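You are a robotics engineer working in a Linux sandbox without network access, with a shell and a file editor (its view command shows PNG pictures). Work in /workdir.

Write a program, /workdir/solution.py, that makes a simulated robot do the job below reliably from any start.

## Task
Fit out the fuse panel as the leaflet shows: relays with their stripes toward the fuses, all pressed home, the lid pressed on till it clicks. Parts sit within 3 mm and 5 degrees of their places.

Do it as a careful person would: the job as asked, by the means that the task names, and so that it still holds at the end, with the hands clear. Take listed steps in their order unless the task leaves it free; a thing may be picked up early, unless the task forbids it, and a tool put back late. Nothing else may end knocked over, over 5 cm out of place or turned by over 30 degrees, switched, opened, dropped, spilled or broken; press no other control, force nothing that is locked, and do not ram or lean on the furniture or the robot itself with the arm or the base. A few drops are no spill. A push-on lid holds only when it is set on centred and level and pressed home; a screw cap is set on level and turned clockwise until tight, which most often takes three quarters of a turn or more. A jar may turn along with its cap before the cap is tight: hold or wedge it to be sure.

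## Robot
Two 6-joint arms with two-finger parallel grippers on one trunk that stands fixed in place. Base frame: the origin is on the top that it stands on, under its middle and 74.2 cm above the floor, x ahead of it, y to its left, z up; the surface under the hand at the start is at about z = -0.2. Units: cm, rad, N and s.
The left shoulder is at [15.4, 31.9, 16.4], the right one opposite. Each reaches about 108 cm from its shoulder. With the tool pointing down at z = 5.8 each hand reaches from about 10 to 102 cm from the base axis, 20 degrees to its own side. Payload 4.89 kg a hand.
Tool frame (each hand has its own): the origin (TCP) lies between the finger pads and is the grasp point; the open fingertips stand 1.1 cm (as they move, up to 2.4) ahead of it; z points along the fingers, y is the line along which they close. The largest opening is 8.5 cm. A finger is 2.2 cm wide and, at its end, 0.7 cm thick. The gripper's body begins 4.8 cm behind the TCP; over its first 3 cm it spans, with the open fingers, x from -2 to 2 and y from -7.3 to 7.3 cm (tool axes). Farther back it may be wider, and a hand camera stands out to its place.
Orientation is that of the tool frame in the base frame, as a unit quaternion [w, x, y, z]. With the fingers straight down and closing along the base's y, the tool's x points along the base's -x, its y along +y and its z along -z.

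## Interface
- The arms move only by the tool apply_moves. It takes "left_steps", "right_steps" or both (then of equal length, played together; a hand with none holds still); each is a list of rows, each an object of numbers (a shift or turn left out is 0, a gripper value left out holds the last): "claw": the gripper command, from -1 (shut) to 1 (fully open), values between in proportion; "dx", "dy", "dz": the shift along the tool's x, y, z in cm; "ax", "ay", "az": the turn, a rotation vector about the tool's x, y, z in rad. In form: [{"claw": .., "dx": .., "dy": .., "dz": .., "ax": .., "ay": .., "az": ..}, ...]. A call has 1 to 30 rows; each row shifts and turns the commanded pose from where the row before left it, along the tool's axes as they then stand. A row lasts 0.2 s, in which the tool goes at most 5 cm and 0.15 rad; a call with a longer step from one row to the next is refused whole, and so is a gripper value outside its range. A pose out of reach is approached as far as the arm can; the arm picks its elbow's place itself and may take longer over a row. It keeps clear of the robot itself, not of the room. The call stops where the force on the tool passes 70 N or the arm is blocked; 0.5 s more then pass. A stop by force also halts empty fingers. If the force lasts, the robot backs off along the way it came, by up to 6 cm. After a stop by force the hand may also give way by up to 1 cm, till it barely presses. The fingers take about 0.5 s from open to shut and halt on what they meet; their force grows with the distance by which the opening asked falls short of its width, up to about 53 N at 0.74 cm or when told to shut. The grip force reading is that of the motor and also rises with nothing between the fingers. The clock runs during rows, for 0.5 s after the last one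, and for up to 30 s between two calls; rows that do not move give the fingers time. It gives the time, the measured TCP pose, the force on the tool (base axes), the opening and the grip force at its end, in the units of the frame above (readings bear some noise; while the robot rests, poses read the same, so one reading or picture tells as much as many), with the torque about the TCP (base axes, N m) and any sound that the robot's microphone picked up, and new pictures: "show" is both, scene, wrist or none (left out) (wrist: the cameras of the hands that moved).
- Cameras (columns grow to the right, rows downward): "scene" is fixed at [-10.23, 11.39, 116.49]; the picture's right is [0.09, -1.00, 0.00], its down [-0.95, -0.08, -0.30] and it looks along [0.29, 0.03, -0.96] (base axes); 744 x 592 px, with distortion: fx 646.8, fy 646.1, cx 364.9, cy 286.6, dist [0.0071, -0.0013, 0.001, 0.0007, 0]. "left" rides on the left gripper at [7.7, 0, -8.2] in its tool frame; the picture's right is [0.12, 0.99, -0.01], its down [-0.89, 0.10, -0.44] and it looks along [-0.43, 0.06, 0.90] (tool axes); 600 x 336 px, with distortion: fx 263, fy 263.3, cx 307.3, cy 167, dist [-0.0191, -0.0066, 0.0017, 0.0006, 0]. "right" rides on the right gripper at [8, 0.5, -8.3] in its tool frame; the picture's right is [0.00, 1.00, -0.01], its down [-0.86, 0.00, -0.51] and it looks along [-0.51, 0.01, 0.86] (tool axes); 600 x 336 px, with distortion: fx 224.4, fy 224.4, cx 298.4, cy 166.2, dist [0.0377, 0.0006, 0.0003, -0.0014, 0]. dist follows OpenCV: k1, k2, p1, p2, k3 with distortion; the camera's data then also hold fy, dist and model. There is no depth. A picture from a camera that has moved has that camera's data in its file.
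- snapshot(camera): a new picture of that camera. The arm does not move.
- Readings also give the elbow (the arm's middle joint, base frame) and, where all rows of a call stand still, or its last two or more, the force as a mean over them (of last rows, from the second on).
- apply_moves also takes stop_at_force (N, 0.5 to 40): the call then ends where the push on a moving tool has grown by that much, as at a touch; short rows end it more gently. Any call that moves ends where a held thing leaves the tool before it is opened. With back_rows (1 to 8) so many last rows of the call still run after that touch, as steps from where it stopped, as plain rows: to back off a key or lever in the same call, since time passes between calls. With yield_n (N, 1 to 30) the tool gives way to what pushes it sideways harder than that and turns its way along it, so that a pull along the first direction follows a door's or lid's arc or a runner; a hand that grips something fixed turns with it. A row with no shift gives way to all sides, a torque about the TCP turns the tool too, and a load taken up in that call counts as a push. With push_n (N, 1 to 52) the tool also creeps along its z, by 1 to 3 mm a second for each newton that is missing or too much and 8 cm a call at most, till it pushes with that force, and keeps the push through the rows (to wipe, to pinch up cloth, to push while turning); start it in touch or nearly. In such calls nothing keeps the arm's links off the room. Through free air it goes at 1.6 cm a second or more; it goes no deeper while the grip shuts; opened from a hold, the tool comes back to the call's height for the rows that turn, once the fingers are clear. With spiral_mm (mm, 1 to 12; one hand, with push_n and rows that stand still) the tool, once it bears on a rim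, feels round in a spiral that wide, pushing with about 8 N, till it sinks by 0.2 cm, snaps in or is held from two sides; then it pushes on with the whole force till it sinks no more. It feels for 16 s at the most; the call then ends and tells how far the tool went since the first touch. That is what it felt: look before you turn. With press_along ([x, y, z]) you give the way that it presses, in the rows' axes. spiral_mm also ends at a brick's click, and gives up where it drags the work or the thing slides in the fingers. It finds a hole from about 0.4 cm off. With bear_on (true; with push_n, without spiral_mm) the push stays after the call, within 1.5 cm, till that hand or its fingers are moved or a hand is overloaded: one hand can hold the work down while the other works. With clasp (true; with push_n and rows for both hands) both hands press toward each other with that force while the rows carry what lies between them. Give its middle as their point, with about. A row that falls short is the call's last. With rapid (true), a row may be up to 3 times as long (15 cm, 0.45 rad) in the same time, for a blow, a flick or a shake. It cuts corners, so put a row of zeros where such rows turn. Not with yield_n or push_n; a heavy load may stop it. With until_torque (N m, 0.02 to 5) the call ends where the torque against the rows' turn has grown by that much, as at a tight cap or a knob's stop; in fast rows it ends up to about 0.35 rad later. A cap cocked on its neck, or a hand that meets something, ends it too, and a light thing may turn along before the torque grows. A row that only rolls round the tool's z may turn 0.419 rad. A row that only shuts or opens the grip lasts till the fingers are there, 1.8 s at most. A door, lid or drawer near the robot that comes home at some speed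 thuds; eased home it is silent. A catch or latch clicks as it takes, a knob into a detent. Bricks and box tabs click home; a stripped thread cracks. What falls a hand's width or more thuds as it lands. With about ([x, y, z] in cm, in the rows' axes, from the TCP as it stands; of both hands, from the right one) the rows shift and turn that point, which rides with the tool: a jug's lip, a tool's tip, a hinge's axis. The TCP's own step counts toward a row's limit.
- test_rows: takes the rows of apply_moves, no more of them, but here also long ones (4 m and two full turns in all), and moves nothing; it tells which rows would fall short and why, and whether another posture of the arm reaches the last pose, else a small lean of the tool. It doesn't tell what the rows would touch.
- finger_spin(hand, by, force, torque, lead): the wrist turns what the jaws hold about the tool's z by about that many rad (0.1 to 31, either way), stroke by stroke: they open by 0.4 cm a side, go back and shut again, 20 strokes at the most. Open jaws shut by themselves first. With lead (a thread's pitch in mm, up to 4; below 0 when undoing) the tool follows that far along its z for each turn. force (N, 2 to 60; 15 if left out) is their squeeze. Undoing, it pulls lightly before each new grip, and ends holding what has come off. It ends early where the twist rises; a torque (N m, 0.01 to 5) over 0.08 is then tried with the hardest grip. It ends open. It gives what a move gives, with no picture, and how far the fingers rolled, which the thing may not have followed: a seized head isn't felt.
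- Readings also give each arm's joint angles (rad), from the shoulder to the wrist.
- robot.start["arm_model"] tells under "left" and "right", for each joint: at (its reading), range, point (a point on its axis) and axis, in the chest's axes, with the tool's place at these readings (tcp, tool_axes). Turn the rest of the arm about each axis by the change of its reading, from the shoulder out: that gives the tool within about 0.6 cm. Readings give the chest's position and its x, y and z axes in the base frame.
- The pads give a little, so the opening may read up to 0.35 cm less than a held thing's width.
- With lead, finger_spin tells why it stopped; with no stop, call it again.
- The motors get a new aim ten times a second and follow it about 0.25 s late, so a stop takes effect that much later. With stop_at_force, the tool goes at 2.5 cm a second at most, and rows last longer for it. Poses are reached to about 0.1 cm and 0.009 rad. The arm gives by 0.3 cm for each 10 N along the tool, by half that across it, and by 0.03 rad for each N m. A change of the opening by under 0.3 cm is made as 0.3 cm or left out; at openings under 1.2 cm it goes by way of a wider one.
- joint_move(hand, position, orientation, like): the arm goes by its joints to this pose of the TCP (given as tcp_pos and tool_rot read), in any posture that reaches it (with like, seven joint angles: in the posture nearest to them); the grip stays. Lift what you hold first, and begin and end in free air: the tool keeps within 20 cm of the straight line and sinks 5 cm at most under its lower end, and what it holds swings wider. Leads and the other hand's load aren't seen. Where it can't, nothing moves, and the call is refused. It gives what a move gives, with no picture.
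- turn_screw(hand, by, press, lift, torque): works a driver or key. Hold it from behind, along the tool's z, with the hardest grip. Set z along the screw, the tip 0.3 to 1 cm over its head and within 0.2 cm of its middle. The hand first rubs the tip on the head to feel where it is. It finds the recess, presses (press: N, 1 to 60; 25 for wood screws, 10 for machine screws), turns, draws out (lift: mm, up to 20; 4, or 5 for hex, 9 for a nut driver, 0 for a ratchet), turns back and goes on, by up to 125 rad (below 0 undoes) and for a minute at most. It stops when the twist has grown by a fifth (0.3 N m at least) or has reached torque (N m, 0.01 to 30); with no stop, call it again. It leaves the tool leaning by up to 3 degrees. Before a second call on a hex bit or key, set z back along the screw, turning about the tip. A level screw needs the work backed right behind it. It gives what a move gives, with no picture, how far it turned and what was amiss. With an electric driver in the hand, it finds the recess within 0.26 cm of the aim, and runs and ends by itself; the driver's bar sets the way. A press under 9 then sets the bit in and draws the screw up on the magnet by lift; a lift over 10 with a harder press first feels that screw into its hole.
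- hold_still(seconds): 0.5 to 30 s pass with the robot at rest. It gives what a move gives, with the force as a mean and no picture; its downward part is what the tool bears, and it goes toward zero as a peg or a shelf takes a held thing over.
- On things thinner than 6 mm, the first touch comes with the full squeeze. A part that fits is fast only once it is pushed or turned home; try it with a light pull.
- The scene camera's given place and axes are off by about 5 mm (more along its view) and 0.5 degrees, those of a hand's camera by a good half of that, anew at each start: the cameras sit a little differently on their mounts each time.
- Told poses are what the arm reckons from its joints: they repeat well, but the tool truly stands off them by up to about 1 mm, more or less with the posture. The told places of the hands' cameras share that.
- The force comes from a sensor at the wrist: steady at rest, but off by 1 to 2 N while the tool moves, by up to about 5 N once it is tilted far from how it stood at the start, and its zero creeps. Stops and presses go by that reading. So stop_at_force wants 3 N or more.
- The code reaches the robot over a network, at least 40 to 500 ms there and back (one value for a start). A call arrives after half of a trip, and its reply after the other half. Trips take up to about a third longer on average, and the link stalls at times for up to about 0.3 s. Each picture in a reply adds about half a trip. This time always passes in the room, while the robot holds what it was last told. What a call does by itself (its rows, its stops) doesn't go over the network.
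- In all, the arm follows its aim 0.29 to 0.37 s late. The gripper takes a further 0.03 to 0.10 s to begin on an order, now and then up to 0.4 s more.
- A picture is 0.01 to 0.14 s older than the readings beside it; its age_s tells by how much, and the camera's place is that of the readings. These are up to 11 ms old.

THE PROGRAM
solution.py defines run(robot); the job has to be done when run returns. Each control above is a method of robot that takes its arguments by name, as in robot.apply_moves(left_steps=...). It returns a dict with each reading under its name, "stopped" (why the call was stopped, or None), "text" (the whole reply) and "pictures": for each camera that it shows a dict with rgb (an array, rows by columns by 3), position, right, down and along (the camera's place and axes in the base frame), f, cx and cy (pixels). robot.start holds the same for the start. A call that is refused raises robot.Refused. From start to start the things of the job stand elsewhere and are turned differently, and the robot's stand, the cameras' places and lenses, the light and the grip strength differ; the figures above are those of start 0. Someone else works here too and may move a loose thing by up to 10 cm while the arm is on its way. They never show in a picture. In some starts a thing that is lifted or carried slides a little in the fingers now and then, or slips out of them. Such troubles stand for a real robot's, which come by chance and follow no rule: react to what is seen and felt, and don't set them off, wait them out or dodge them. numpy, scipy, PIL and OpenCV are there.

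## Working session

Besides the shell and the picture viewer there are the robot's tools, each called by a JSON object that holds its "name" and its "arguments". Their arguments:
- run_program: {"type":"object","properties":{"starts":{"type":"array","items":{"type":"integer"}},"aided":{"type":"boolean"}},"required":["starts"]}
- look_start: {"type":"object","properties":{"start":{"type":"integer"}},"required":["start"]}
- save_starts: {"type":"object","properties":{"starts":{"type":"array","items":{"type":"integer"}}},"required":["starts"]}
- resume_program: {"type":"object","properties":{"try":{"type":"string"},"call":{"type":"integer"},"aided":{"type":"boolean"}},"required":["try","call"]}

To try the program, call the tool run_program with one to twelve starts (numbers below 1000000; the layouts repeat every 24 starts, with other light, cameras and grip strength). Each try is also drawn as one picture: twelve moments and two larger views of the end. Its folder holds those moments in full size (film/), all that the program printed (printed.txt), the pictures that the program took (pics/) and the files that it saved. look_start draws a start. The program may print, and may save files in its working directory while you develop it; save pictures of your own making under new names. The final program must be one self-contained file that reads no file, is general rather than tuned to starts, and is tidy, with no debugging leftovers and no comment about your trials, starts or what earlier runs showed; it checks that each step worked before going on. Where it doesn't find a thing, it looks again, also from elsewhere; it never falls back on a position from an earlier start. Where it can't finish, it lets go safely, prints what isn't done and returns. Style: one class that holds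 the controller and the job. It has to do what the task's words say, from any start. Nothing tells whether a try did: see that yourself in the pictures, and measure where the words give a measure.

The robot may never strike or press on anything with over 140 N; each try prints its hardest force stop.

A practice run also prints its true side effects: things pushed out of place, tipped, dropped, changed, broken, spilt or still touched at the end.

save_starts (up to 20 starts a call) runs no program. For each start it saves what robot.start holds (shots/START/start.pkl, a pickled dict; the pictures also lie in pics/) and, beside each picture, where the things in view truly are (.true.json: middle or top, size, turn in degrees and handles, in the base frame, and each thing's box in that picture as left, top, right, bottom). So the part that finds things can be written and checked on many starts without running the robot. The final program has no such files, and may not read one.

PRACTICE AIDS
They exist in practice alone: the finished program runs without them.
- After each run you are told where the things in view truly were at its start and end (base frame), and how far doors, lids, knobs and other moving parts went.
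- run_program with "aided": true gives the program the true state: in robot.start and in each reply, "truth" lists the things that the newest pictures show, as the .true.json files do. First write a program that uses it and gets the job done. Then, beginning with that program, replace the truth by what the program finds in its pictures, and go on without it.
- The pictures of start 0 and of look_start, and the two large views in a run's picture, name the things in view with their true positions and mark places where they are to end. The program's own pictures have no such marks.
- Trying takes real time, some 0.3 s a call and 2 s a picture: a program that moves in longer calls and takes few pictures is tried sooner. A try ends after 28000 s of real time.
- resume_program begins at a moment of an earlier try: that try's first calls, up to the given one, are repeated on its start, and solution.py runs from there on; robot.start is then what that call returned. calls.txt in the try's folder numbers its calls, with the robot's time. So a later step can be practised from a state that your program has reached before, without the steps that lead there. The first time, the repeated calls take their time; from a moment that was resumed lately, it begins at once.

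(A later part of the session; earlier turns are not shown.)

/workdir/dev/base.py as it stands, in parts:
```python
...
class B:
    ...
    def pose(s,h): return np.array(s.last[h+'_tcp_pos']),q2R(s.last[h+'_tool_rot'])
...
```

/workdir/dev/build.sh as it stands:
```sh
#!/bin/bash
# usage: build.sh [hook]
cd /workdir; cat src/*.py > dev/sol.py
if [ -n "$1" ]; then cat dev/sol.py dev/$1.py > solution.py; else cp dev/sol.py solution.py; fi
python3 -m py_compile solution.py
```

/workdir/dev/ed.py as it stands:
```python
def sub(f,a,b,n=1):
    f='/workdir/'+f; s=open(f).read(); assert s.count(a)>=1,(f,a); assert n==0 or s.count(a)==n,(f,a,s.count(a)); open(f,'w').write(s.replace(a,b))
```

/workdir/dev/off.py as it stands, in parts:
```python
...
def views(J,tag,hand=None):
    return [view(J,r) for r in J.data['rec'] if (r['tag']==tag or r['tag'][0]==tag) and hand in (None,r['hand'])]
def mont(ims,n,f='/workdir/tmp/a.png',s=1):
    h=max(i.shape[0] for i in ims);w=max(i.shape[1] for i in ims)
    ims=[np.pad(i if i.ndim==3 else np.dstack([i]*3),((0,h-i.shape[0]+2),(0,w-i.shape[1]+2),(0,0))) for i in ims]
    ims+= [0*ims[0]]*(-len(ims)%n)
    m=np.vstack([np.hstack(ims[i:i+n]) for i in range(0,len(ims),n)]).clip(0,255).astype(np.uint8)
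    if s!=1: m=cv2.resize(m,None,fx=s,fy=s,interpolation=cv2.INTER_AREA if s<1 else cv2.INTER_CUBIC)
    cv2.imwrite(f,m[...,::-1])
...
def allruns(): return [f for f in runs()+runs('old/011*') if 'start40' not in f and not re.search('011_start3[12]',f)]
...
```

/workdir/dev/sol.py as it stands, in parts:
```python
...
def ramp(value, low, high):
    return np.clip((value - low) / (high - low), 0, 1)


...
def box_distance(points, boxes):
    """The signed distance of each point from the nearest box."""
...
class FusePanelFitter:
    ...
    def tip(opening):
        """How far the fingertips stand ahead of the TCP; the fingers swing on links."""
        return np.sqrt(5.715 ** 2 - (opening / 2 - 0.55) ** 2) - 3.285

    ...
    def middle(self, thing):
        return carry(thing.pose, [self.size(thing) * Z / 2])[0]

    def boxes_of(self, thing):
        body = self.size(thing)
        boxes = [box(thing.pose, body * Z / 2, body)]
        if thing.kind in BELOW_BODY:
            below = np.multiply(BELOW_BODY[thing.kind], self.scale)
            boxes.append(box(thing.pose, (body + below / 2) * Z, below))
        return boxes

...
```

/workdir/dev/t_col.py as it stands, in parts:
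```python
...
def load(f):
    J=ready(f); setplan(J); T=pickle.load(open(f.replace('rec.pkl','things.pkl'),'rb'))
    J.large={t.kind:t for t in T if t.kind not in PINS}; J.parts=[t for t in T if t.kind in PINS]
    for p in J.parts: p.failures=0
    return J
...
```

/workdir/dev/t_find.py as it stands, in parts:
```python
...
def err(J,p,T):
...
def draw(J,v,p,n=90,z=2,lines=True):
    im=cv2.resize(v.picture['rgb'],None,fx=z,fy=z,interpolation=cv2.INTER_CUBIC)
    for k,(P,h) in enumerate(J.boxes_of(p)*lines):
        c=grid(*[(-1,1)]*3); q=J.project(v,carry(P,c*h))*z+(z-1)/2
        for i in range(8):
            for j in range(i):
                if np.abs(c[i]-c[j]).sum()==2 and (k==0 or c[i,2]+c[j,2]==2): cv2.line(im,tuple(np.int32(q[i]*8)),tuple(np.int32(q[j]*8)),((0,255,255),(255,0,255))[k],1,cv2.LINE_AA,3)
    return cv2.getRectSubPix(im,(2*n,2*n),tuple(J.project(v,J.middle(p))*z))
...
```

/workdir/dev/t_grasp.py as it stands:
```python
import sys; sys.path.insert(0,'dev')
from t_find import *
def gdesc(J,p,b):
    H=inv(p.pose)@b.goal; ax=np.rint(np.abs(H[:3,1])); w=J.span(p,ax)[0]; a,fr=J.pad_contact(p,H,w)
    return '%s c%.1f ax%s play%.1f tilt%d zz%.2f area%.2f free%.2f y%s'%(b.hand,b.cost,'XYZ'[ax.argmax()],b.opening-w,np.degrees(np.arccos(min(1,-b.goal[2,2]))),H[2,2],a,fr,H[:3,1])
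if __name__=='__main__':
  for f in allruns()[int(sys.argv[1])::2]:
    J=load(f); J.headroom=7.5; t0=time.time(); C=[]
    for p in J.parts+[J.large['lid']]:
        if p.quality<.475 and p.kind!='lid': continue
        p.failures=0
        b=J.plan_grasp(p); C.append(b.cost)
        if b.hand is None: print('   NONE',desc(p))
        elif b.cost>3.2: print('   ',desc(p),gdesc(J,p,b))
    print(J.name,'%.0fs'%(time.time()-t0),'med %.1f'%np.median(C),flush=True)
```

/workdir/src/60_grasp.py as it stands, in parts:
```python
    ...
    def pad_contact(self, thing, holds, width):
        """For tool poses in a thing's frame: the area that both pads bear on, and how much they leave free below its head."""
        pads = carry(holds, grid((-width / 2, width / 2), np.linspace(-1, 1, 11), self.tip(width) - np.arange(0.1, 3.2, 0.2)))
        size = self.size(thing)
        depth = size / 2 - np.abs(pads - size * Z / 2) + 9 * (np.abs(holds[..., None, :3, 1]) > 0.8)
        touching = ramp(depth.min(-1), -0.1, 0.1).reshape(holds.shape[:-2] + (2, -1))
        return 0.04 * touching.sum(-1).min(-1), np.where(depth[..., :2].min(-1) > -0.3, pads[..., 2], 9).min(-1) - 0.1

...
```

```bash
cd /workdir; python3 - <<'E'
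import sys; sys.path.insert(0,'dev')
from ed import sub
sub('src/60_grasp.py','''        touching = ramp(depth.min(-1), -0.1, 0.1).reshape(holds.shape[:-2] + (2, -1))
        return 0.04 * touching.sum(-1).min(-1), np.where''','''        areas = [0.04 * pad.sum(-1) for pad in np.split(ramp(depth.min(-1), -0.1, 0.1), 2, -1)]
        return np.minimum(*areas), np.where''')
E
dev/build.sh
export OMP_NUM_THREADS=1 OPENBLAS_NUM_THREADS=1; python3 dev/t_grasp.py 0 > tmp/f0.txt 2>&1 & python3 dev/t_grasp.py 1 > tmp/f1.txt 2>&1; wait; cat tmp/f0.txt tmp/f1.txt
```

```text
   NONE fuse [50.4 30.9  0.3] q0.80 135/0.63
   NONE fuse [20.1 26.2  0.3] q0.87 -134/0.73
   NONE fuse [55.3 42.7  0.3] q0.80 -135/0.73
   NONE fuse [10.9 25.9  0.3] q0.79 140/0.74
   NONE fuse [45.2 17.1  0.3] q0.85 5/0.80
   NONE fuse [37.1 53.1  0.3] q0.80 137/0.56
   NONE fuse [42.6  4.4  0.3] q0.85 51/0.82
    relay [ 10.  -27.    1.3] q0.65 L0.43/0.06 right c7.3 axY play1.8 tilt33 zz-0.56 area1.99 free-0.37 y[ 0.  1. -0.]
    relay [47.2 -1.1  1.3] q0.82 -99/0.54 right c7.0 axY play1.8 tilt22 zz-0.38 area1.78 free-0.43 y[ 0. -1.  0.]
   NONE fuse [25.8 19.1  0.3] q0.81 17/0.68
   NONE fuse [17.8 39.3  0.3] q0.82 49/0.82
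    relay [18.5 -6.1  1.3] q0.73 L0.49/0.06 right c12.1 axY play1.8 tilt20 zz-0.25 area0.61 free-0.49 y[ 0.29 -0.94  0.19]
    relay [33.9 -7.   1.3] q0.72 L0.24/0.15 right c10.4 axY play1.1 tilt36 zz-0.54 area0.85 free-0.29 y[ 0.21  0.97 -0.14]
    relay [ 25.  -35.5   1.3] q0.67 L0.06/0.15 right c8.5 axY play1.1 tilt45 zz0.71 area2.06 free-1.59 y[-0. -1.  0.]
012_start24 8s med inf
   NONE fuse [12.1 -7.2 -0.4] q0.89 -132/0.63
   NONE fuse [40.2 31.1 -0.4] q0.86 7/0.82
   NONE fuse [43.8 12.4 -0.4] q0.88 52/0.86
   NONE fuse [41.2 22.8 -0.4] q0.88 -132/0.72
    relay [ 29.2 -24.9   0.6] q0.76 L0.42/0.17 left c7.2 axY play1.8 tilt22 zz-0.38 area1.72 free-0.41 y[-0.  1. -0.]
   NONE fuse [46.6 26.5 -0.4] q0.84 140/0.65
   NONE fuse [17.9 32.4 -0.4] q0.79 23/0.86
   NONE fuse [44.7 -2.5 -0.4] q0.89 142/0.67
   NONE fuse [37.7  2.3 -0.4] q0.89 52/0.89
   NONE fuse [15.8 11.8 -0.4] q0.86 141/0.67
   NONE fuse [19.  18.4 -0.4] q0.85 22/0.81
    relay [30.  -9.7  0.6] q0.80 L0.49/0.16 left c7.6 axY play1.8 tilt33 zz0.56 area1.70 free-1.39 y[-0. -1.  0.]
    relay [ 19.9 -11.8   0.6] q0.73 L0.91/0.06 right c7.0 axY play1.8 tilt22 zz-0.38 area1.72 free-0.41 y[-0.  1.  0.]
    relay [ 14.2 -24.9   0.6] q0.81 -101/0.57 left c7.2 axY play1.8 tilt22 zz0.38 area1.72 free-0.99 y[ 0.  1. -0.]
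    relay [ 14.4 -17.4   0.6] q0.78 L0.86/0.07 right c7.1 axY play1.8 tilt22 zz0.38 area1.72 free-0.99 y[-0. -1.  0.]
012_start26 5s med inf
   NONE fuse [35.9 38.6 -0.1] q0.88 139/0.67
   NONE fuse [13.7 21.4 -0.1] q0.90 -133/0.65
   NONE fuse [13.4 -8.6 -0.1] q0.86 19/0.61
   NONE fuse [16.1 12.6 -0.1] q0.89 50/0.73
   NONE fuse [ 6.6 18.4 -0.1] q0.86 50/0.69
    relay [41.1 -7.5  0.8] q0.78 L0.22/0.14 left c7.0 axY play1.8 tilt22 zz-0.38 area1.65 free-0.40 y[-0.  1. -0.]
    relay [ 50.9 -23.8   0.8] q0.66 L0.15/0.14 right c7.0 axY play1.8 tilt22 zz0.38 area1.65 free-1.00 y[-0. -1.  0.]
   NONE fuse [48.  -1.  -0.1] q0.87 -134/0.75
   NONE fuse [41.   2.  -0.1] q0.84 3/0.65
   NONE fuse [ 39.1 -16.9  -0.1] q0.88 140/0.55
   NONE fuse [47.6 20.  -0.1] q0.87 140/0.59
   NONE fuse [42.3 15.3 -0.1] q0.88 22/0.71
    relay [ 16.6 -36.4   0.8] q0.72 L0.54/0.06 left c7.3 axY play1.8 tilt22 zz-0.38 area1.65 free-0.40 y[ 0. -1.  0.]
    relay [ 24.6 -16.6   0.8] q0.80 -103/0.48 left c7.1 axY play1.8 tilt22 zz-0.38 area1.65 free-0.40 y[-0.  1. -0.]
    relay [ 37.2 -37.9   0.8] q0.67 L0.52/0.06 right c7.1 axY play1.8 tilt22 zz0.38 area1.65 free-1.00 y[-0. -1.  0.]
012_start28 5s med inf
   NONE fuse [28.3 39.   0.4] q0.79 -137/0.59
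    relay [ 12.9 -15.7   1.3] q0.81 L0.59/0.06 right c7.0 axY play1.8 tilt22 zz0.38 area1.71 free-0.99 y[-0. -1.  0.]
   NONE fuse [44.1 52.   0.4] q0.77 132/0.53
   NONE fuse [39.  45.5  0.4] q0.72 131/0.54
    relay [ 8.5 -1.4  1.3] q0.71 L0.14/0.12 right c7.8 axY play1.8 tilt22 zz-0.38 area1.71 free-0.41 y[ 0. -1.  0.]
   NONE fuse [32.5 47.4  0.4] q0.66 50/0.54
   NONE fuse [17.8 31.7  0.4] q0.85 -2/0.65
   NONE fuse [42.1 16.6  0.4] q0.76 15/0.77
   NONE fuse [39.4 16.2  0.4] q0.83 46/0.68
   NONE fuse [44.2  8.6  0.4] q0.84 135/0.49
   NONE fuse [44.7 -0.2  0.4] q0.77 17/0.81
    relay [ 31.7 -13.5   1.3] q0.86 -97/0.49 right c6.9 axY play1.8 tilt22 zz-0.38 area1.71 free-0.41 y[0. 1. 0.]
   NONE fuse [6.4 8.6 0.4] q0.80 -136/0.58
    relay [12.4  6.3  1.3] q0.68 L0.20/0.13 right c7.7 axY play1.8 tilt45 zz-0.71 area1.97 free-0.18 y[-0.  1.  0.]
    relay [ 29.9 -20.6   1.3] q0.77 L0.70/0.07 right c7.0 axY play1.8 tilt22 zz-0.38 area1.71 free-0.41 y[-0.  1. -0.]
012_start34 5s med inf
   NONE fuse [56.2 31.6  0.4] q0.78 139/0.66
   NONE fuse [44.6 26.8  0.4] q0.85 -134/0.72
   NONE fuse [50.5 48.4  0.4] q0.85 141/0.64
   NONE fuse [47.8 10.   0.4] q0.86 54/0.82
   NONE fuse [25.4 26.7  0.4] q0.84 23/0.65
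   NONE fuse [36.7 49.2  0.4] q0.81 8/0.76
    relay [ 31.4 -36.3   1.3] q0.67 L0.51/0.04 right c7.3 axY play1.8 tilt22 zz0.38 area1.62 free-0.93 y[-0. -1.  0.]
    relay [11.5  5.2  1.3] q0.53 L0.55/0.07 left c7.5 axY play1.8 tilt22 zz0.38 area1.62 free-0.93 y[-0.  1.  0.]
   NONE fuse [40.1 19.9  0.4] q0.85 -133/0.70
   NONE fuse [14.5 31.7  0.4] q0.78 22/0.71
   NONE fuse [20.8 42.   0.4] q0.85 56/0.80
    relay [41.5  5.   1.3] q0.69 L0.32/0.12 right c7.0 axY play1.8 tilt22 zz0.38 area1.62 free-0.93 y[-0. -1.  0.]
    relay [ 23.4 -12.3   1.3] q0.66 L0.22/0.12 right c7.0 axY play1.8 tilt22 zz0.38 area1.62 free-0.93 y[-0. -1.  0.]
    relay [46.  -2.9  1.3] q0.77 -101/0.54 right c7.0 axY play1.8 tilt22 zz0.38 area1.62 free-0.93 y[-0. -1.  0.]
012_start37 5s med inf
   NONE fuse [38.4 21.8 -0.1] q0.92 127/0.61
   NONE fuse [45.   1.1 -0.1] q0.89 -136/0.76
   NONE fuse [24.3 44.  -0.1] q0.72 -136/0.51
   NONE fuse [31.  39.4 -0.1] q0.82 131/0.66
   NONE fuse [12.6 14.8 -0.1] q0.82 13/0.68
   NONE fuse [16.9 -7.2 -0.1] q0.90 128/0.50
    relay [ 13.9 -21.3   0.8] q0.68 L0.08/0.13 right c7.1 axY play1.8 tilt22 zz-0.38 area1.57 free-0.39 y[ 0.  1. -0.]
    relay [ 39.1 -18.4   0.8] q0.69 L0.56/0.05 right c7.0 axY play1.8 tilt22 zz-0.38 area1.57 free-0.39 y[-0.  1.  0.]
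   NONE fuse [19.2 -3.9 -0.1] q0.88 11/0.71
   NONE fuse [15.9 32.5 -0.1] q0.85 46/0.87
   NONE fuse [24.4  7.8 -0.1] q0.89 0/0.75
   NONE fuse [33.3  8.7 -0.1] q0.88 46/0.90
    relay [ 32.8 -28.6   0.8] q0.73 -100/0.58 right c7.4 axY play1.8 tilt33 zz-0.56 area1.78 free-0.31 y[-0.  1.  0.]
    relay [ 21.  -32.4   0.8] q0.67 L0.56/0.05 left c7.8 axY play1.1 tilt22 zz0.38 area1.57 free-0.94 y[-0.  1.  0.]
    relay [41.  -8.9  0.8] q0.70 L0.26/0.14 right c6.9 axY play1.8 tilt22 zz-0.38 area1.57 free-0.39 y[-0.  1. -0.]
012_start39 5s med inf
   NONE fuse [41.5 30.5  0.1] q0.87 55/0.91
   NONE fuse [44.6  1.7  0.1] q0.90 -131/0.72
   NONE fuse [41.8 20.7  0.1] q0.86 145/0.67
   NONE fuse [19.3  0.   0.1] q0.86 145/0.65
   NONE fuse [33.2 49.4  0.1] q0.84 28/0.92
   NONE fuse [43.4 13.2  0.1] q0.88 11/0.88
    relay [ 12.  -13.5   1. ] q0.83 -103/0.54 left c7.3 axY play1.8 tilt22 zz-0.38 area1.58 free-0.39 y[-0.  1. -0.]
    relay [17.7 -9.4  1. ] q0.73 L0.75/0.07 right c7.0 axY play1.8 tilt22 zz0.38 area1.58 free-0.94 y[-0. -1.  0.]
   NONE fuse [19.1 39.9  0.1] q0.85 24/0.84
   NONE fuse [15.9 18.4  0.1] q0.85 53/0.69
   NONE fuse [22.8 16.5  0.1] q0.88 143/0.58
   NONE fuse [34.6 15.2  0.1] q0.83 -131/0.62
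    relay [ 12.5 -31.8   1. ] q0.71 L0.32/0.14 left c8.0 axY play1.8 tilt22 zz-0.38 area1.18 free-0.32 y[ 0. -1.  0.]
    relay [ 36.3 -18.1   1. ] q0.73 L0.76/0.07 right c7.0 axY play1.8 tilt22 zz0.38 area1.58 free-0.94 y[-0. -1.  0.]
    relay [42.2 -6.4  1. ] q0.78 L0.39/0.14 right c6.9 axY play1.8 tilt22 zz-0.38 area1.58 free-0.39 y[-0.  1.  0.]
013_start41 5s med inf
   NONE fuse [44.5 33.1 -0. ] q0.84 8/0.82
   NONE fuse [40.8  6.3 -0. ] q0.90 140/0.64
   NONE fuse [34.7 21.8 -0. ] q0.84 26/0.84
   NONE fuse [43.  15.3 -0. ] q0.85 -133/0.71
    relay [ 17.  -19.    0.8] q0.91 -103/0.52 right c7.1 axY play1.8 tilt22 zz0.38 area1.60 free-0.93 y[-0. -1.  0.]
    relay [48.5 -0.9  0.8] q0.81 L0.47/0.11 right c7.0 axY play1.8 tilt22 zz-0.38 area1.60 free-0.39 y[ 0. -1. -0.]
   NONE fuse [47.7 11.5 -0. ] q0.84 53/0.81
   NONE fuse [13.7 50.1 -0. ] q0.81 142/0.49
   NONE fuse [12.1 31.2 -0. ] q0.88 -131/0.66
   NONE fuse [ 6.6 27.  -0. ] q0.77 140/0.52
   NONE fuse [10.9 23.2 -0. ] q0.75 26/0.91
   NONE fuse [13.8 13.4 -0. ] q0.82 54/0.76
    relay [18.9 -2.7  0.8] q0.68 L0.42/0.13 left c7.9 axY play1.8 tilt45 zz-0.71 area1.48 free0.02 y[ 0.  1. -0.]
    relay [ 20.  -11.9   0.8] q0.79 L0.88/0.06 right c7.0 axY play1.8 tilt22 zz-0.38 area1.60 free-0.39 y[-0.  1. -0.]
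013_start43 5s med inf
   NONE fuse [40.2  6.9  0.2] q0.86 -136/0.74
   NONE fuse [41.6 12.4  0.2] q0.85 -136/0.74
   NONE fuse [13.2 23.   0.2] q0.80 133/0.57
    relay [ 11.4 -21.4   1.1] q0.65 L0.55/0.09 left c7.2 axY play1.8 tilt22 zz-0.38 area1.56 free-0.39 y[0. 1. 0.]
   NONE fuse [24.6 49.3  0.2] q0.73 14/0.66
   NONE fuse [40.6 30.9  0.2] q0.64 15/0.70
   NONE fuse [30.9 47.8  0.2] q0.62 -6/0.73
   NONE fuse [40.3 39.1  0.2] q0.58 47/0.71
    relay [ 7.3 -5.   1.1] q0.51 L0.10/0.13 right c8.3 axX play1.8 tilt45 zz-0.71 area1.91 free-0.14 y[ 1. -0.  0.]
   NONE fuse [15.8 31.9  0.2] q0.87 137/0.53
   NONE fuse [17.6 16.2  0.2] q0.81 48/0.67
   NONE fuse [48.8 18.5  0.2] q0.87 135/0.60
    relay [  2.8 -29.4   1.1] q0.82 -100/0.52 left c8.8 axY play1.8 tilt23 zz0.38 area1.06 free-0.99 y[0.09 1.   0.04]
    relay [18.6  5.   1.1] q0.58 L0.15/0.12 left c10.3 axY play1.8 tilt11 zz-0.20 area1.47 free-0.55 y[0.05 0.97 0.24]
    relay [18.8 -8.1  1.1] q0.72 L0.54/0.11 right c7.1 axY play1.8 tilt22 zz0.38 area1.56 free-0.94 y[-0. -1.  0.]
013_start45 6s med inf
   NONE fuse [15.8 18.7  0. ] q0.84 -133/0.59
   NONE fuse [19.8 21.   0. ] q0.84 -134/0.63
   NONE fuse [51.7 33.3  0. ] q0.79 48/0.78
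   NONE fuse [33.8 45.8  0. ] q0.82 50/0.66
    relay [ 30.3 -41.6   0.9] q0.64 L0.37/0.04 right c7.2 axY play1.8 tilt22 zz0.38 area1.62 free-0.93 y[-0. -1.  0.]
    relay [  5.3 -14.2   0.9] q0.51 L0.11/0.13 left c7.4 axY play1.8 tilt22 zz0.38 area1.62 free-0.93 y[0. 1. 0.]
   NONE fuse [40.5 39.5  0. ] q0.86 17/0.68
   NONE fuse [14.9 26.8  0. ] q0.88 136/0.55
   NONE fuse [11.4 22.5  0. ] q0.86 0/0.67
   NONE fuse [42.6 16.9  0. ] q0.81 16/0.72
   NONE fuse [44.9 10.7  0. ] q0.86 135/0.68
    relay [ 14.1 -39.1   0.9] q0.70 L0.36/0.04 left c8.7 axY play1.8 tilt33 zz-0.56 area0.71 free-0.16 y[ 0. -1.  0.]
    relay [ 25.6 -21.1   0.9] q0.61 L0.08/0.12 left c7.4 axY play1.8 tilt22 zz0.38 area1.62 free-0.93 y[-0. -1.  0.]
    relay [ 43.7 -10.1   0.9] q0.82 -100/0.55 right c7.4 axY play1.8 tilt33 zz0.56 area1.83 free-1.36 y[-0. -1.  0.]
   NONE fuse [46.  -3.3  0. ] q0.86 137/0.51
013_start47 5s med inf
   NONE fuse [10.4 10.5 -0.4] q0.80 135/0.47
   NONE fuse [19.6 17.1 -0.4] q0.84 -141/0.62
   NONE fuse [47.4  4.6 -0.4] q0.86 59/0.87
   NONE fuse [44.5 13.4 -0.4] q0.80 29/0.86
   NONE fuse [42.  27.5 -0.4] q0.87 64/0.78
   NONE fuse [36.9 27.7 -0.4] q0.88 132/0.70
    relay [18.3  1.2  0.5] q0.67 L0.29/0.11 right c7.1 axY play1.8 tilt33 zz0.56 area1.96 free-1.32 y[-0. -1.  0.]
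    relay [11.9 -6.2  0.5] q0.58 L0.44/0.06 right c7.2 axY play1.8 tilt33 zz-0.56 area1.96 free-0.35 y[0. 1. 0.]
   NONE fuse [40.7 17.1 -0.4] q0.80 -140/0.65
   NONE fuse [29.2 13.5 -0.4] q0.81 131/0.70
   NONE fuse [36.1 14.2 -0.4] q0.78 25/0.81
   NONE fuse [14.2 26.2 -0.4] q0.86 -2/0.65
    relay [ 36.5 -10.3   0.6] q0.76 -100/0.57 right c9.2 axY play1.8 tilt36 zz-0.55 area0.56 free-0.04 y[-0.08  1.    0.06]
    relay [ 35.9 -20.3   0.5] q0.72 L0.68/0.04 right c7.0 axY play1.8 tilt22 zz0.38 area1.73 free-0.99 y[-0. -1.  0.]
    relay [45.1 -7.9  0.5] q0.74 L0.31/0.13 right c6.9 axY play1.8 tilt22 zz-0.38 area1.73 free-0.42 y[0. 1. 0.]
011_start30 6s med inf
   NONE fuse [47.9 40.2  0.4] q0.86 55/0.83
   NONE fuse [48.5 30.7  0.4] q0.87 56/0.86
   NONE fuse [41.3 -1.8  0.4] q0.82 143/0.66
   NONE fuse [50.6 21.1  0.4] q0.86 -131/0.73
    relay [  8.4 -26.8   1.3] q0.83 -105/0.55 right c7.3 axY play1.8 tilt22 zz-0.38 area1.62 free-0.40 y[-0.  1.  0.]
    relay [ 26.4 -39.3   1.3] q0.65 L0.03/0.14 right c7.5 axY play1.8 tilt33 zz0.56 area1.84 free-1.36 y[-0. -1.  0.]
   NONE fuse [50.  14.8  0.4] q0.87 140/0.70
   NONE fuse [27.5 24.5  0.4] q0.75 26/0.64
   NONE fuse [24.5 28.6  0.4] q0.82 -129/0.68
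   NONE fuse [17.9 29.3  0.4] q0.81 11/0.72
   NONE fuse [42.2 10.7  0.4] q0.80 27/0.87
   NONE fuse [42.8 28.9  0.4] q0.86 148/0.52
    relay [ 15.6 -14.5   1.3] q0.71 L0.50/0.07 right c7.2 axY play1.8 tilt22 zz0.38 area1.62 free-0.93 y[-0. -1.  0.]
    relay [17.9  8.7  1.3] q0.63 L0.10/0.15 right c7.1 axX play1.8 tilt22 zz-0.38 area1.62 free-0.40 y[ 1. -0.  0.]
    relay [18.8 -4.4  1.3] q0.76 L0.48/0.07 right c7.2 axY play1.8 tilt22 zz0.38 area1.62 free-0.93 y[-0.  1. -0.]
011_start35 5s med inf
   NONE fuse [42.1 26.7  0.2] q0.84 123/0.57
   NONE fuse [31.  32.2  0.2] q0.83 -143/0.74
   NONE fuse [ 6.9 13.3  0.2] q0.83 125/0.41
   NONE fuse [18.2  4.8  0.2] q0.86 -141/0.56
   NONE fuse [ 9.  -8.1  0.2] q0.78 125/0.49
   NONE fuse [37.1 19.9  0.2] q0.81 10/0.67
   NONE fuse [5.7 5.8 0.2] q0.79 9/0.62
    relay [ 10.6 -13.8   1.1] q0.62 L0.68/0.06 left c7.1 axY play1.8 tilt22 zz-0.38 area1.56 free-0.39 y[-0.  1. -0.]
   NONE fuse [17.6 -2.4  0.2] q0.87 -12/0.61
   NONE fuse [33.9  2.2  0.2] q0.85 44/0.65
    relay [ 37.4 -22.2   1.1] q0.76 L0.79/0.04 right c9.5 axY play1.1 tilt34 zz-0.55 area0.71 free-0.21 y[-0.08  1.    0.06]
    relay [ 21.  -31.7   1.1] q0.82 -105/0.51 left c7.1 axY play1.8 tilt22 zz-0.38 area1.56 free-0.39 y[ 0. -1.  0.]
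   NONE fuse [40.8  2.2  0.2] q0.78 46/0.59
    relay [46.5 -7.5  1.1] q0.60 L0.39/0.10 left c7.1 axY play1.8 tilt22 zz0.38 area1.56 free-0.94 y[-0. -1.  0.]
    relay [46.5 -4.2  1.1] q0.61 L0.34/0.09 left c7.1 axY play1.8 tilt22 zz0.38 area1.56 free-0.94 y[-0. -1.  0.]
012_start25 5s med inf
   NONE fuse [47.6 35.2 -0.5] q0.84 141/0.71
   NONE fuse [26.1 24.9 -0.5] q0.89 141/0.55
   NONE fuse [21.4 33.4 -0.5] q0.86 50/0.76
    fuse [ 7.6 26.6 -0.2] q0.82 49/0.87 right c6.9 axY play1.1 tilt57 zz-0.95 area0.70 free1.31 y[ 0.05 -0.97 -0.24]
   NONE fuse [41.1 40.4 -0.5] q0.83 9/0.88
   NONE fuse [51.1 19.4 -0.5] q0.84 25/0.97
   NONE fuse [42.3  6.8 -0.5] q0.87 -131/0.65
   NONE fuse [47.8  7.5 -0.5] q0.87 -131/0.70
   NONE fuse [40.1 13.5 -0.5] q0.89 24/0.92
   NONE fuse [16.7 11.1 -0.5] q0.87 138/0.65
    relay [ 28.3 -15.1   0.4] q0.72 L0.12/0.13 right c7.1 axY play1.8 tilt22 zz0.38 area1.61 free-0.93 y[-0. -1.  0.]
    relay [27.1 -7.6  0.4] q0.73 L0.55/0.07 right c7.2 axY play1.8 tilt22 zz-0.38 area1.61 free-0.39 y[0. 1. 0.]
    relay [  9.5 -29.6   0.4] q0.80 L0.49/0.07 left c7.3 axY play1.8 tilt22 zz-0.38 area1.61 free-0.39 y[ 0. -1.  0.]
    relay [47.  -1.1  0.4] q0.75 L0.19/0.13 right c7.0 axY play1.8 tilt22 zz0.38 area1.61 free-0.93 y[-0. -1.  0.]
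    relay [48.3 -5.5  0.4] q0.78 -102/0.49 right c7.0 axY play1.8 tilt22 zz0.38 area1.61 free-0.93 y[-0. -1.  0.]
012_start27 5s med inf
   NONE fuse [ 15.5 -21.1  -0.2] q0.85 147/0.48
   NONE fuse [43.7 13.5 -0.2] q0.81 143/0.63
   NONE fuse [19.3  7.8 -0.2] q0.86 52/0.75
   NONE fuse [42.8 21.2 -0.2] q0.82 26/0.86
   NONE fuse [41.2  2.8 -0.2] q0.83 9/0.83
   NONE fuse [44.3  3.4 -0.2] q0.83 53/0.81
    relay [ 22.  -60.3   0.7] q0.54 L0.60/0.06 right c7.1 axY play1.8 tilt22 zz0.38 area1.77 free-0.98 y[0. 1. 0.]
   NONE fuse [19.6  1.3 -0.2] q0.82 -131/0.62
   NONE fuse [42.4 -8.4 -0.2] q0.81 -130/0.63
   NONE fuse [18.2 -9.7 -0.2] q0.84 144/0.61
    relay [ 40.6 -21.9   0.7] q0.76 -100/0.47 right c8.0 axY play1.8 tilt45 zz-0.71 area1.52 free0.03 y[-0.  1. -0.]
    relay [ 40.4 -30.9   0.7] q0.69 L0.34/0.13 right c6.9 axY play1.8 tilt22 zz-0.38 area1.77 free-0.43 y[-0.  1.  0.]
    relay [ 34.1 -31.3   0.7] q0.73 L0.73/0.07 right c7.0 axY play1.8 tilt22 zz-0.38 area1.77 free-0.43 y[-0.  1. -0.]
    relay [ 20.7 -47.8   0.7] q0.71 L0.27/0.12 left c7.3 axY play1.8 tilt33 zz0.56 area1.98 free-1.31 y[0. 1. 0.]
012_start32 6s med inf
   NONE fuse [10.3 17.7 -0.4] q0.81 48/0.61
   NONE fuse [49.7 17.8 -0.4] q0.75 -137/0.72
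   NONE fuse [40.6  1.3 -0.4] q0.86 49/0.79
   NONE fuse [44.1 -6.  -0.4] q0.85 133/0.63
   NONE fuse [44.5 13.1 -0.4] q0.76 133/0.63
   NONE fuse [15.6 16.8 -0.4] q0.69 19/0.67
    relay [ 12.2 -18.5   0.4] q0.62 L0.70/0.05 right c7.1 axY play1.8 tilt22 zz0.38 area1.60 free-0.93 y[-0. -1.  0.]
   NONE fuse [17.4 32.6 -0.4] q0.77 17/0.71
   NONE fuse [30.  12.4 -0.4] q0.85 135/0.56
   NONE fuse [20.2  6.7 -0.4] q0.77 -136/0.68
   NONE fuse [23.3 13.3 -0.4] q0.86 0/0.72
    relay [ 17.2 -11.4   0.4] q0.60 L0.37/0.13 right c7.0 axY play1.8 tilt22 zz-0.38 area1.60 free-0.39 y[-0.  1.  0.]
    relay [ 31.8 -13.9   0.4] q0.78 -100/0.55 right c9.7 axY play1.1 tilt23 zz-0.38 area1.09 free-0.34 y[ 0.09  1.   -0.04]
    relay [ 17.2 -27.7   0.4] q0.75 L0.85/0.05 left c7.3 axY play1.8 tilt22 zz0.38 area1.60 free-0.93 y[-0. -1.  0.]
012_start36 5s med inf
   NONE fuse [38.8 -1.7  0.2] q0.88 -136/0.70
    relay [ 37.9 -52.9   1.1] q0.73 L0.76/0.08 right c7.0 axY play1.8 tilt22 zz0.38 area1.73 free-0.99 y[-0. -1.  0.]
   NONE fuse [ 8.6 10.   0.2] q0.85 137/0.49
   NONE fuse [ 3.9 16.6  0.2] q0.83 17/0.54
   NONE fuse [38.9  8.2  0.2] q0.78 19/0.71
    relay [ 23.9 -37.9   1.1] q0.77 L0.46/0.17 left c9.2 axY play1.1 tilt11 zz0.20 area0.81 free-0.56 y[-0.  1.  0.]
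   NONE fuse [ 14.4 -19.7   0.2] q0.89 138/0.54
   NONE fuse [ 5.8 -5.2  0.2] q0.87 139/0.46
    relay [  9.6 -11.5   1.1] q0.85 -102/0.50 left c7.0 axY play1.8 tilt22 zz-0.38 area1.73 free-0.42 y[ 0.  1. -0.]
   NONE fuse [9.6 2.6 0.2] q0.78 47/0.58
    relay [ 32.1 -29.5   1.1] q0.78 L0.48/0.17 right c9.6 axY play1.8 tilt34 zz-0.55 area0.56 free-0.04 y[-0.08  1.    0.06]
   NONE fuse [21.4  3.1  0.2] q0.78 -1/0.59
   NONE fuse [ 38.6 -11.    0.2] q0.80 -136/0.70
   NONE fuse [ 1.3 26.4  0.2] q0.85 47/0.62
    relay [ 12.1 -30.8   1.1] q0.78 L0.80/0.08 left c9.4 axY play1.1 tilt33 zz0.56 area1.07 free-1.56 y[0. 1. 0.]
012_start38 5s med inf
   NONE fuse [44.4 -4.4  0.4] q0.89 -1/0.71
   NONE fuse [43.3 17.6  0.4] q0.83 -137/0.69
   NONE fuse [41.6 10.1  0.4] q0.88 -137/0.71
   NONE fuse [45.3 29.7  0.4] q0.78 19/0.73
   NONE fuse [32.3 46.2  0.4] q0.84 134/0.54
   NONE fuse [38.6 27.   0.4] q0.85 132/0.58
    relay [  8.9 -15.    1.3] q0.81 -102/0.47 right c7.1 axY play1.8 tilt22 zz-0.38 area1.63 free-0.40 y[ 0.  1. -0.]
    relay [ 25.1 -41.9   1.3] q0.77 L0.31/0.14 right c7.4 axY play1.8 tilt33 zz-0.56 area1.85 free-0.32 y[-0.  1.  0.]
   NONE fuse [16.9 34.8  0.4] q0.78 13/0.63
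   NONE fuse [17.2 19.9  0.4] q0.73 46/0.63
   NONE fuse [11.7 28.7  0.4] q0.73 45/0.60
   NONE fuse [11.8 11.2  0.4] q0.85 135/0.46
    relay [ 30.9 -11.7   1.3] q0.82 L0.88/0.06 right c7.0 axY play1.8 tilt22 zz-0.38 area1.63 free-0.40 y[-0.  1.  0.]
    relay [35.2  1.7  1.3] q0.73 L0.45/0.14 right c6.9 axY play1.8 tilt22 zz-0.38 area1.63 free-0.40 y[ 0.  1. -0.]
    relay [  5.2 -27.9   1.3] q0.75 L0.75/0.05 right c7.4 axY play1.8 tilt33 zz-0.56 area1.85 free-0.32 y[0. 1. 0.]
013_start31 5s med inf
   NONE fuse [49.9 31.4  0.4] q0.80 9/0.82
   NONE fuse [29.3 37.1  0.4] q0.82 -131/0.61
   NONE fuse [44.8 15.5  0.4] q0.87 141/0.63
   NONE fuse [48.3 50.1  0.4] q0.84 141/0.62
   NONE fuse [48.2 21.   0.4] q0.88 27/0.84
   NONE fuse [18.9 14.9  0.4] q0.84 23/0.79
    relay [  6.7 -24.7   1.3] q0.65 L-0.01/0.13 right c7.3 axY play1.8 tilt22 zz-0.38 area1.61 free-0.39 y[ 0.  1. -0.]
   NONE fuse [18.5 26.3  0.4] q0.85 52/0.71
    relay [ 38.9 -31.    1.3] q0.68 L0.37/0.05 right c7.1 axY play1.8 tilt22 zz-0.38 area1.61 free-0.39 y[ 0. -1. -0.]
   NONE fuse [21.1  1.9  0.4] q0.84 142/0.53
   NONE fuse [50.8  6.   0.4] q0.82 52/0.69
   NONE fuse [31.3 21.   0.4] q0.86 -131/0.65
    relay [ 32.1 -12.    1.3] q0.73 L0.47/0.05 left c10.3 axY play1.1 tilt36 zz0.54 area0.72 free-1.25 y[0.21 0.97 0.14]
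    relay [ 41.4 -19.7   1.3] q0.77 -96/0.52 right c7.2 axY play1.8 tilt22 zz-0.38 area1.61 free-0.39 y[-0.  1. -0.]
    relay [ 30.1 -19.4   1.3] q0.72 L0.07/0.12 left c7.3 axY play1.8 tilt22 zz0.38 area1.61 free-0.93 y[0. 1. 0.]
013_start42 6s med inf
   NONE fuse [43.2 10.6  0.1] q0.85 -137/0.75
   NONE fuse [47.5 52.9  0.1] q0.86 137/0.66
   NONE fuse [24.9 55.7  0.1] q0.72 55/0.48
   NONE fuse [11.6 21.2  0.1] q0.67 -5/0.51
   NONE fuse [41.7 20.9  0.1] q0.81 133/0.65
   NONE fuse [44.1 26.6  0.1] q0.70 -137/0.74
    relay [46.8  6.4  1. ] q0.71 L0.17/0.12 right c7.1 axY play1.8 tilt22 zz0.38 area1.63 free-1.00 y[ 0.  1. -0.]
   NONE fuse [27.8 28.8  0.1] q0.68 16/0.64
   NONE fuse [10.1 31.9  0.1] q0.78 10/0.63
   NONE fuse [18.2 34.5  0.1] q0.84 45/0.72
   NONE fuse [19.2 42.7  0.1] q0.86 135/0.45
    relay [18.   9.4  1. ] q0.69 L0.45/0.02 right c7.0 axY play1.8 tilt22 zz0.38 area1.63 free-1.00 y[-0. -1.  0.]
    relay [ 13.8 -18.    1. ] q0.74 L0.56/0.02 right c7.9 axY play1.1 tilt22 zz0.38 area1.63 free-1.00 y[-0. -1.  0.]
    relay [ 10.1 -21.6   1. ] q0.69 L0.20/0.12 right c7.5 axX play1.8 tilt22 zz-0.38 area1.63 free-0.40 y[-1. -0.  0.]
    relay [13.8 -7.   1. ] q0.78 -110/0.45 left c7.5 axY play1.8 tilt22 zz0.38 area1.63 free-1.00 y[-0. -1.  0.]
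013_start44 5s med inf
   NONE fuse [41.6 32.5 -0.3] q0.87 -8/0.72
   NONE fuse [ 9.4  1.9 -0.3] q0.87 129/0.59
   NONE fuse [ 9.7 12.6 -0.3] q0.84 7/0.46
   NONE fuse [29.2 49.  -0.3] q0.88 126/0.57
   NONE fuse [27.5 24.4 -0.3] q0.90 127/0.56
   NONE fuse [39.6 22.3 -0.3] q0.81 46/0.68
    relay [  8.7 -13.4   0.6] q0.77 L0.29/0.14 right c7.1 axY play1.8 tilt22 zz0.38 area1.73 free-0.99 y[-0. -1.  0.]
   NONE fuse [31.5 23.7 -0.3] q0.82 10/0.66
    relay [43.2 13.9  0.6] q0.83 L0.69/0.06 right c7.0 axY play1.8 tilt22 zz0.38 area1.73 free-0.99 y[-0. -1.  0.]
   NONE fuse [24.5 -3.7  0.4] q0.78 -138/0.62
   NONE fuse [ 1.2 31.2 -0.3] q0.86 -139/0.63
   NONE fuse [ 8.6 29.8 -0.3] q0.84 43/0.66
    relay [37.6  9.2  0.6] q0.76 -104/0.48 right c7.0 axY play1.8 tilt22 zz0.38 area1.73 free-0.99 y[-0. -1.  0.]
    relay [ 14.5 -10.4   0.6] q0.72 L0.26/0.16 left c7.3 axY play1.8 tilt22 zz0.38 area1.73 free-0.99 y[-0. -1.  0.]
    relay [39.9 -0.5  0.6] q0.81 L0.67/0.05 right c6.9 axY play1.8 tilt22 zz-0.38 area1.73 free-0.42 y[-0.  1. -0.]
013_start46 5s med inf
   NONE fuse [50.4 29.  -0.4] q0.86 -131/0.72
   NONE fuse [22.2 29.9 -0.4] q0.84 147/0.46
   NONE fuse [44.  11.2 -0.4] q0.83 -131/0.72
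   NONE fuse [31.5 45.6 -0.4] q0.83 152/0.43
   NONE fuse [43.9 -1.  -0.4] q0.86 53/0.79
   NONE fuse [23.9 42.7 -0.4] q0.86 53/0.62
   NONE fuse [45.1 22.3 -0.4] q0.84 27/0.89
    relay [11.2  0.1  0.6] q0.60 L0.26/0.18 right c7.2 axY play1.8 tilt22 zz-0.38 area1.76 free-0.42 y[ 0. -1.  0.]
   NONE fuse [28.2 15.5 -0.4] q0.83 9/0.77
   NONE fuse [21.5 14.7 -0.4] q0.82 25/0.79
   NONE fuse [49.8 16.1 -0.4] q0.84 148/0.52
    relay [ 18.6 -12.1   0.6] q0.70 L0.36/0.17 right c7.5 axY play1.8 tilt22 zz0.38 area1.76 free-0.98 y[-0. -1.  0.]
    relay [17.4 -7.4  0.6] q0.73 L0.77/0.05 right c7.0 axX play1.8 tilt22 zz-0.38 area1.76 free-0.42 y[ 1. -0.  0.]
    relay [ 27.9 -42.8   0.6] q0.89 -102/0.60 left c7.2 axY play1.8 tilt22 zz0.38 area1.76 free-0.98 y[-0.  1. -0.]
    relay [ 38.  -30.3   0.6] q0.80 L0.65/0.08 right c7.1 axY play1.8 tilt22 zz0.38 area1.76 free-0.98 y[0. 1. 0.]
011_start29 5s med inf
   NONE fuse [14.8  4.5  0.4] q0.85 -133/0.57
   NONE fuse [21.9 32.4  0.4] q0.86 143/0.43
   NONE fuse [32.4 44.2  0.4] q0.82 20/0.69
   NONE fuse [52.5 13.9  0.4] q0.85 4/0.81
    relay [ 15.5 -13.9   1.3] q0.72 L0.43/0.03 left c7.1 axY play1.8 tilt22 zz0.38 area1.61 free-0.93 y[-0. -1.  0.]
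   NONE fuse [43.1 20.5  0.4] q0.91 50/0.86
   NONE fuse [11.1 20.3  0.4] q0.84 51/0.87
   NONE fuse [35.8 11.6  0.4] q0.87 141/0.52
   NONE fuse [42.8  5.9  0.4] q0.87 19/0.76
   NONE fuse [56.2 23.8  0.4] q0.90 137/0.63
   NONE fuse [52.3 28.   0.4] q0.87 -134/0.63
    relay [ 36.5 -47.9   1.3] q0.80 -105/0.50 right c7.1 axY play1.8 tilt22 zz0.38 area1.61 free-0.93 y[-0. -1.  0.]
    relay [  5.7 -25.9   1.3] q0.66 L-0.01/0.13 right c7.5 axY play1.8 tilt22 zz-0.38 area1.61 free-0.39 y[ 0. -1.  0.]
    relay [52.6 -4.3  1.3] q0.57 L0.04/0.11 left c7.0 axY play1.8 tilt22 zz0.38 area1.61 free-0.93 y[-0. -1.  0.]
    relay [46.4  0.3  1.3] q0.70 L0.47/0.03 left c6.9 axY play1.8 tilt22 zz-0.38 area1.61 free-0.39 y[-0.  1. -0.]
011_start33 5s med inf
```

```bash
cd /workdir; python3 - <<'E'
import sys; sys.path.insert(0,'dev')
from ed import sub
sub('src/60_grasp.py','''self.tip(width) - np.arange(0.1, 3.2, 0.2)))''','''self.tip(width) - np.arange(0.1, 3.2, 0.2))[:, (1, 0, 2)])''')
sub('dev/t_grasp.py',"b.cost>3.2","b.cost>4.5")
sub('dev/t_grasp.py'," y%s'%(","'%(")
sub('dev/t_grasp.py',",H[:3,1])",")")
E
dev/build.sh
export OMP_NUM_THREADS=1 OPENBLAS_NUM_THREADS=1; python3 dev/t_grasp.py 0 > tmp/f0.txt 2>&1 & python3 dev/t_grasp.py 1 > tmp/f1.txt 2>&1; wait; cat tmp/f0.txt tmp/f1.txt | head -70
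```

```text
012_start24 7s med 1.7
012_start26 7s med 1.8
012_start28 7s med 1.9
    fuse [6.4 8.6 0.4] q0.80 -136/0.58 left c9.9 axX play1.1 tilt11 zz0.20 area0.56 free-0.97
012_start34 7s med 1.8
012_start37 7s med 1.9
    fuse [24.3 44.  -0.1] q0.72 -136/0.51 left c8.8 axX play1.8 tilt33 zz0.56 area0.49 free-0.18
    fuse [15.9 32.5 -0.1] q0.85 46/0.87 right c10.1 axZ play1.8 tilt11 zz0.00 area0.83 free-0.10
    fuse [24.4  7.8 -0.1] q0.89 0/0.75 right c7.5 axX play1.8 tilt0 zz-0.00 area1.07 free-0.60
012_start39 6s med 2.1
    fuse [19.1 39.9  0.1] q0.85 24/0.84 right c9.8 axZ play1.8 tilt11 zz-0.00 area1.01 free-0.10
013_start41 6s med 2.0
    fuse [13.7 50.1 -0. ] q0.81 142/0.49 left c11.0 axZ play1.8 tilt33 zz-0.00 area0.50 free-0.10
013_start43 6s med 1.9
    fuse [24.6 49.3  0.2] q0.73 14/0.66 left c7.5 axX play1.8 tilt11 zz-0.20 area0.91 free-0.07
    fuse [17.6 16.2  0.2] q0.81 48/0.67 right c9.0 axZ play1.8 tilt0 zz0.00 area1.47 free-0.10
013_start45 7s med 2.0
    fuse [40.5 39.5  0. ] q0.86 17/0.68 left c9.0 axZ play1.8 tilt0 zz0.00 area1.35 free-0.10
013_start47 8s med 1.9
    fuse [36.1 14.2 -0.4] q0.78 25/0.81 left c8.8 axX play1.8 tilt0 zz0.00 area0.47 free-1.55
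011_start30 7s med 1.7
    fuse [42.2 10.7  0.4] q0.80 27/0.87 right c8.8 axZ play1.8 tilt0 zz-0.00 area1.51 free-0.10
    fuse [42.8 28.9  0.4] q0.86 148/0.52 right c5.8 axX play0.6 tilt0 zz0.00 area0.60 free1.16
011_start35 8s med 1.9
    fuse [5.7 5.8 0.2] q0.79 9/0.62 left c8.3 axX play1.8 tilt11 zz-0.20 area0.91 free-0.07
    fuse [33.9  2.2  0.2] q0.85 44/0.65 left c8.9 axZ play1.8 tilt0 zz-0.00 area1.47 free-0.10
012_start25 7s med 2.0
012_start27 7s med 1.9
    fuse [42.4 -8.4 -0.2] q0.81 -130/0.63 left c8.8 axZ play1.8 tilt0 zz-0.00 area1.60 free-0.10
    fuse [18.2 -9.7 -0.2] q0.84 144/0.61 left c5.5 axX play0.6 tilt11 zz0.20 area0.61 free1.10
012_start32 8s med 1.8
    fuse [17.4 32.6 -0.4] q0.77 17/0.71 right c9.3 axZ play1.8 tilt0 zz-0.00 area1.49 free-0.10
    fuse [20.2  6.7 -0.4] q0.77 -136/0.68 right c6.9 axX play0.6 tilt0 zz0.00 area0.41 free1.41
012_start36 7s med 1.9
    fuse [ 5.8 -5.2  0.2] q0.87 139/0.46 right c8.3 axX play1.8 tilt11 zz-0.20 area1.06 free-0.02
    fuse [9.6 2.6 0.2] q0.78 47/0.58 left c10.4 axZ play1.8 tilt22 zz0.00 area0.72 free-0.10
    fuse [21.4  3.1  0.2] q0.78 -1/0.59 left c7.6 axX play1.8 tilt0 zz0.00 area0.83 free-1.05
012_start38 7s med 1.9
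013_start31 6s med 1.9
    relay [ 32.1 -12.    1.3] q0.73 L0.47/0.05 right c8.2 axY play1.1 tilt11 zz0.20 area1.00 free-1.52
013_start42 10s med 1.9
    fuse [24.9 55.7  0.1] q0.72 55/0.48 left c7.4 axX play1.8 tilt11 zz-0.20 area0.97 free-0.05
    fuse [18.2 34.5  0.1] q0.84 45/0.72 right c9.2 axX play1.8 tilt5 zz-0.00 area0.66 free-0.08
    fuse [19.2 42.7  0.1] q0.86 135/0.45 right c8.4 axX play1.8 tilt22 zz0.38 area0.67 free-0.14
013_start44 7s med 1.9
    fuse [ 9.4  1.9 -0.3] q0.87 129/0.59 left c10.6 axZ play1.8 tilt22 zz-0.00 area0.72 free-0.10
    fuse [29.2 49.  -0.3] q0.88 126/0.57 left c7.3 axX play1.8 tilt11 zz-0.20 area1.06 free-0.03
   NONE fuse [24.5 -3.7  0.4] q0.78 -138/0.62
    fuse [ 1.2 31.2 -0.3] q0.86 -139/0.63 right c10.4 axZ play1.8 tilt0 zz0.00 area0.73 free-0.10
    fuse [ 8.6 29.8 -0.3] q0.84 43/0.66 right c9.3 axZ play1.8 tilt11 zz0.00 area1.12 free-0.10
013_start46 13s med 1.8
011_start29 7s med 1.7
011_start33 7s med 1.9
```

```bash
cd /workdir; cat > tmp/t.py <<'E'
import sys; sys.path.insert(0,'dev')
from t_find import *
J=load([f for f in allruns() if 'start46' in f][0]); p=min(J.parts,key=lambda p:norm(p.pose[:3,3]-(24.5,-3.7,.4)))
print(inv(J.panel)@p.pose,J.scale,err(J,p,J.data['truth']))
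V=[v for v in views(J,'close') if norm(J.middle(p)-v.tag[2])<9]
mont([draw(J,v,p,180,3) for v in V],4)
for q in J.parts+list(J.large.values()):
    d=box_distance(J.middle(p),J.boxes_of(q))
    if d<5: print(q.kind,d)
E
python3 tmp/t.py
```

```text
[[ 1.   -0.    0.03 11.71]
 [ 0.03 -0.35 -0.94 -1.02]
 [ 0.02  0.94 -0.35 -2.72]
 [ 0.    0.    0.    1.  ]] 0.968282139033292 ({'name': 'blade fuse', 'centre': [22.9, -4.0, -0.3], 'size': [2.8, 0.9, 3.3], 'yaw': 102.0, 'tilt': 74, 'foot_top_z': [-1.1, 0.6]}, np.float64(0.16990015172118053), np.float64(-1.2484202256433719))
fuse -0.4308855518698149
```

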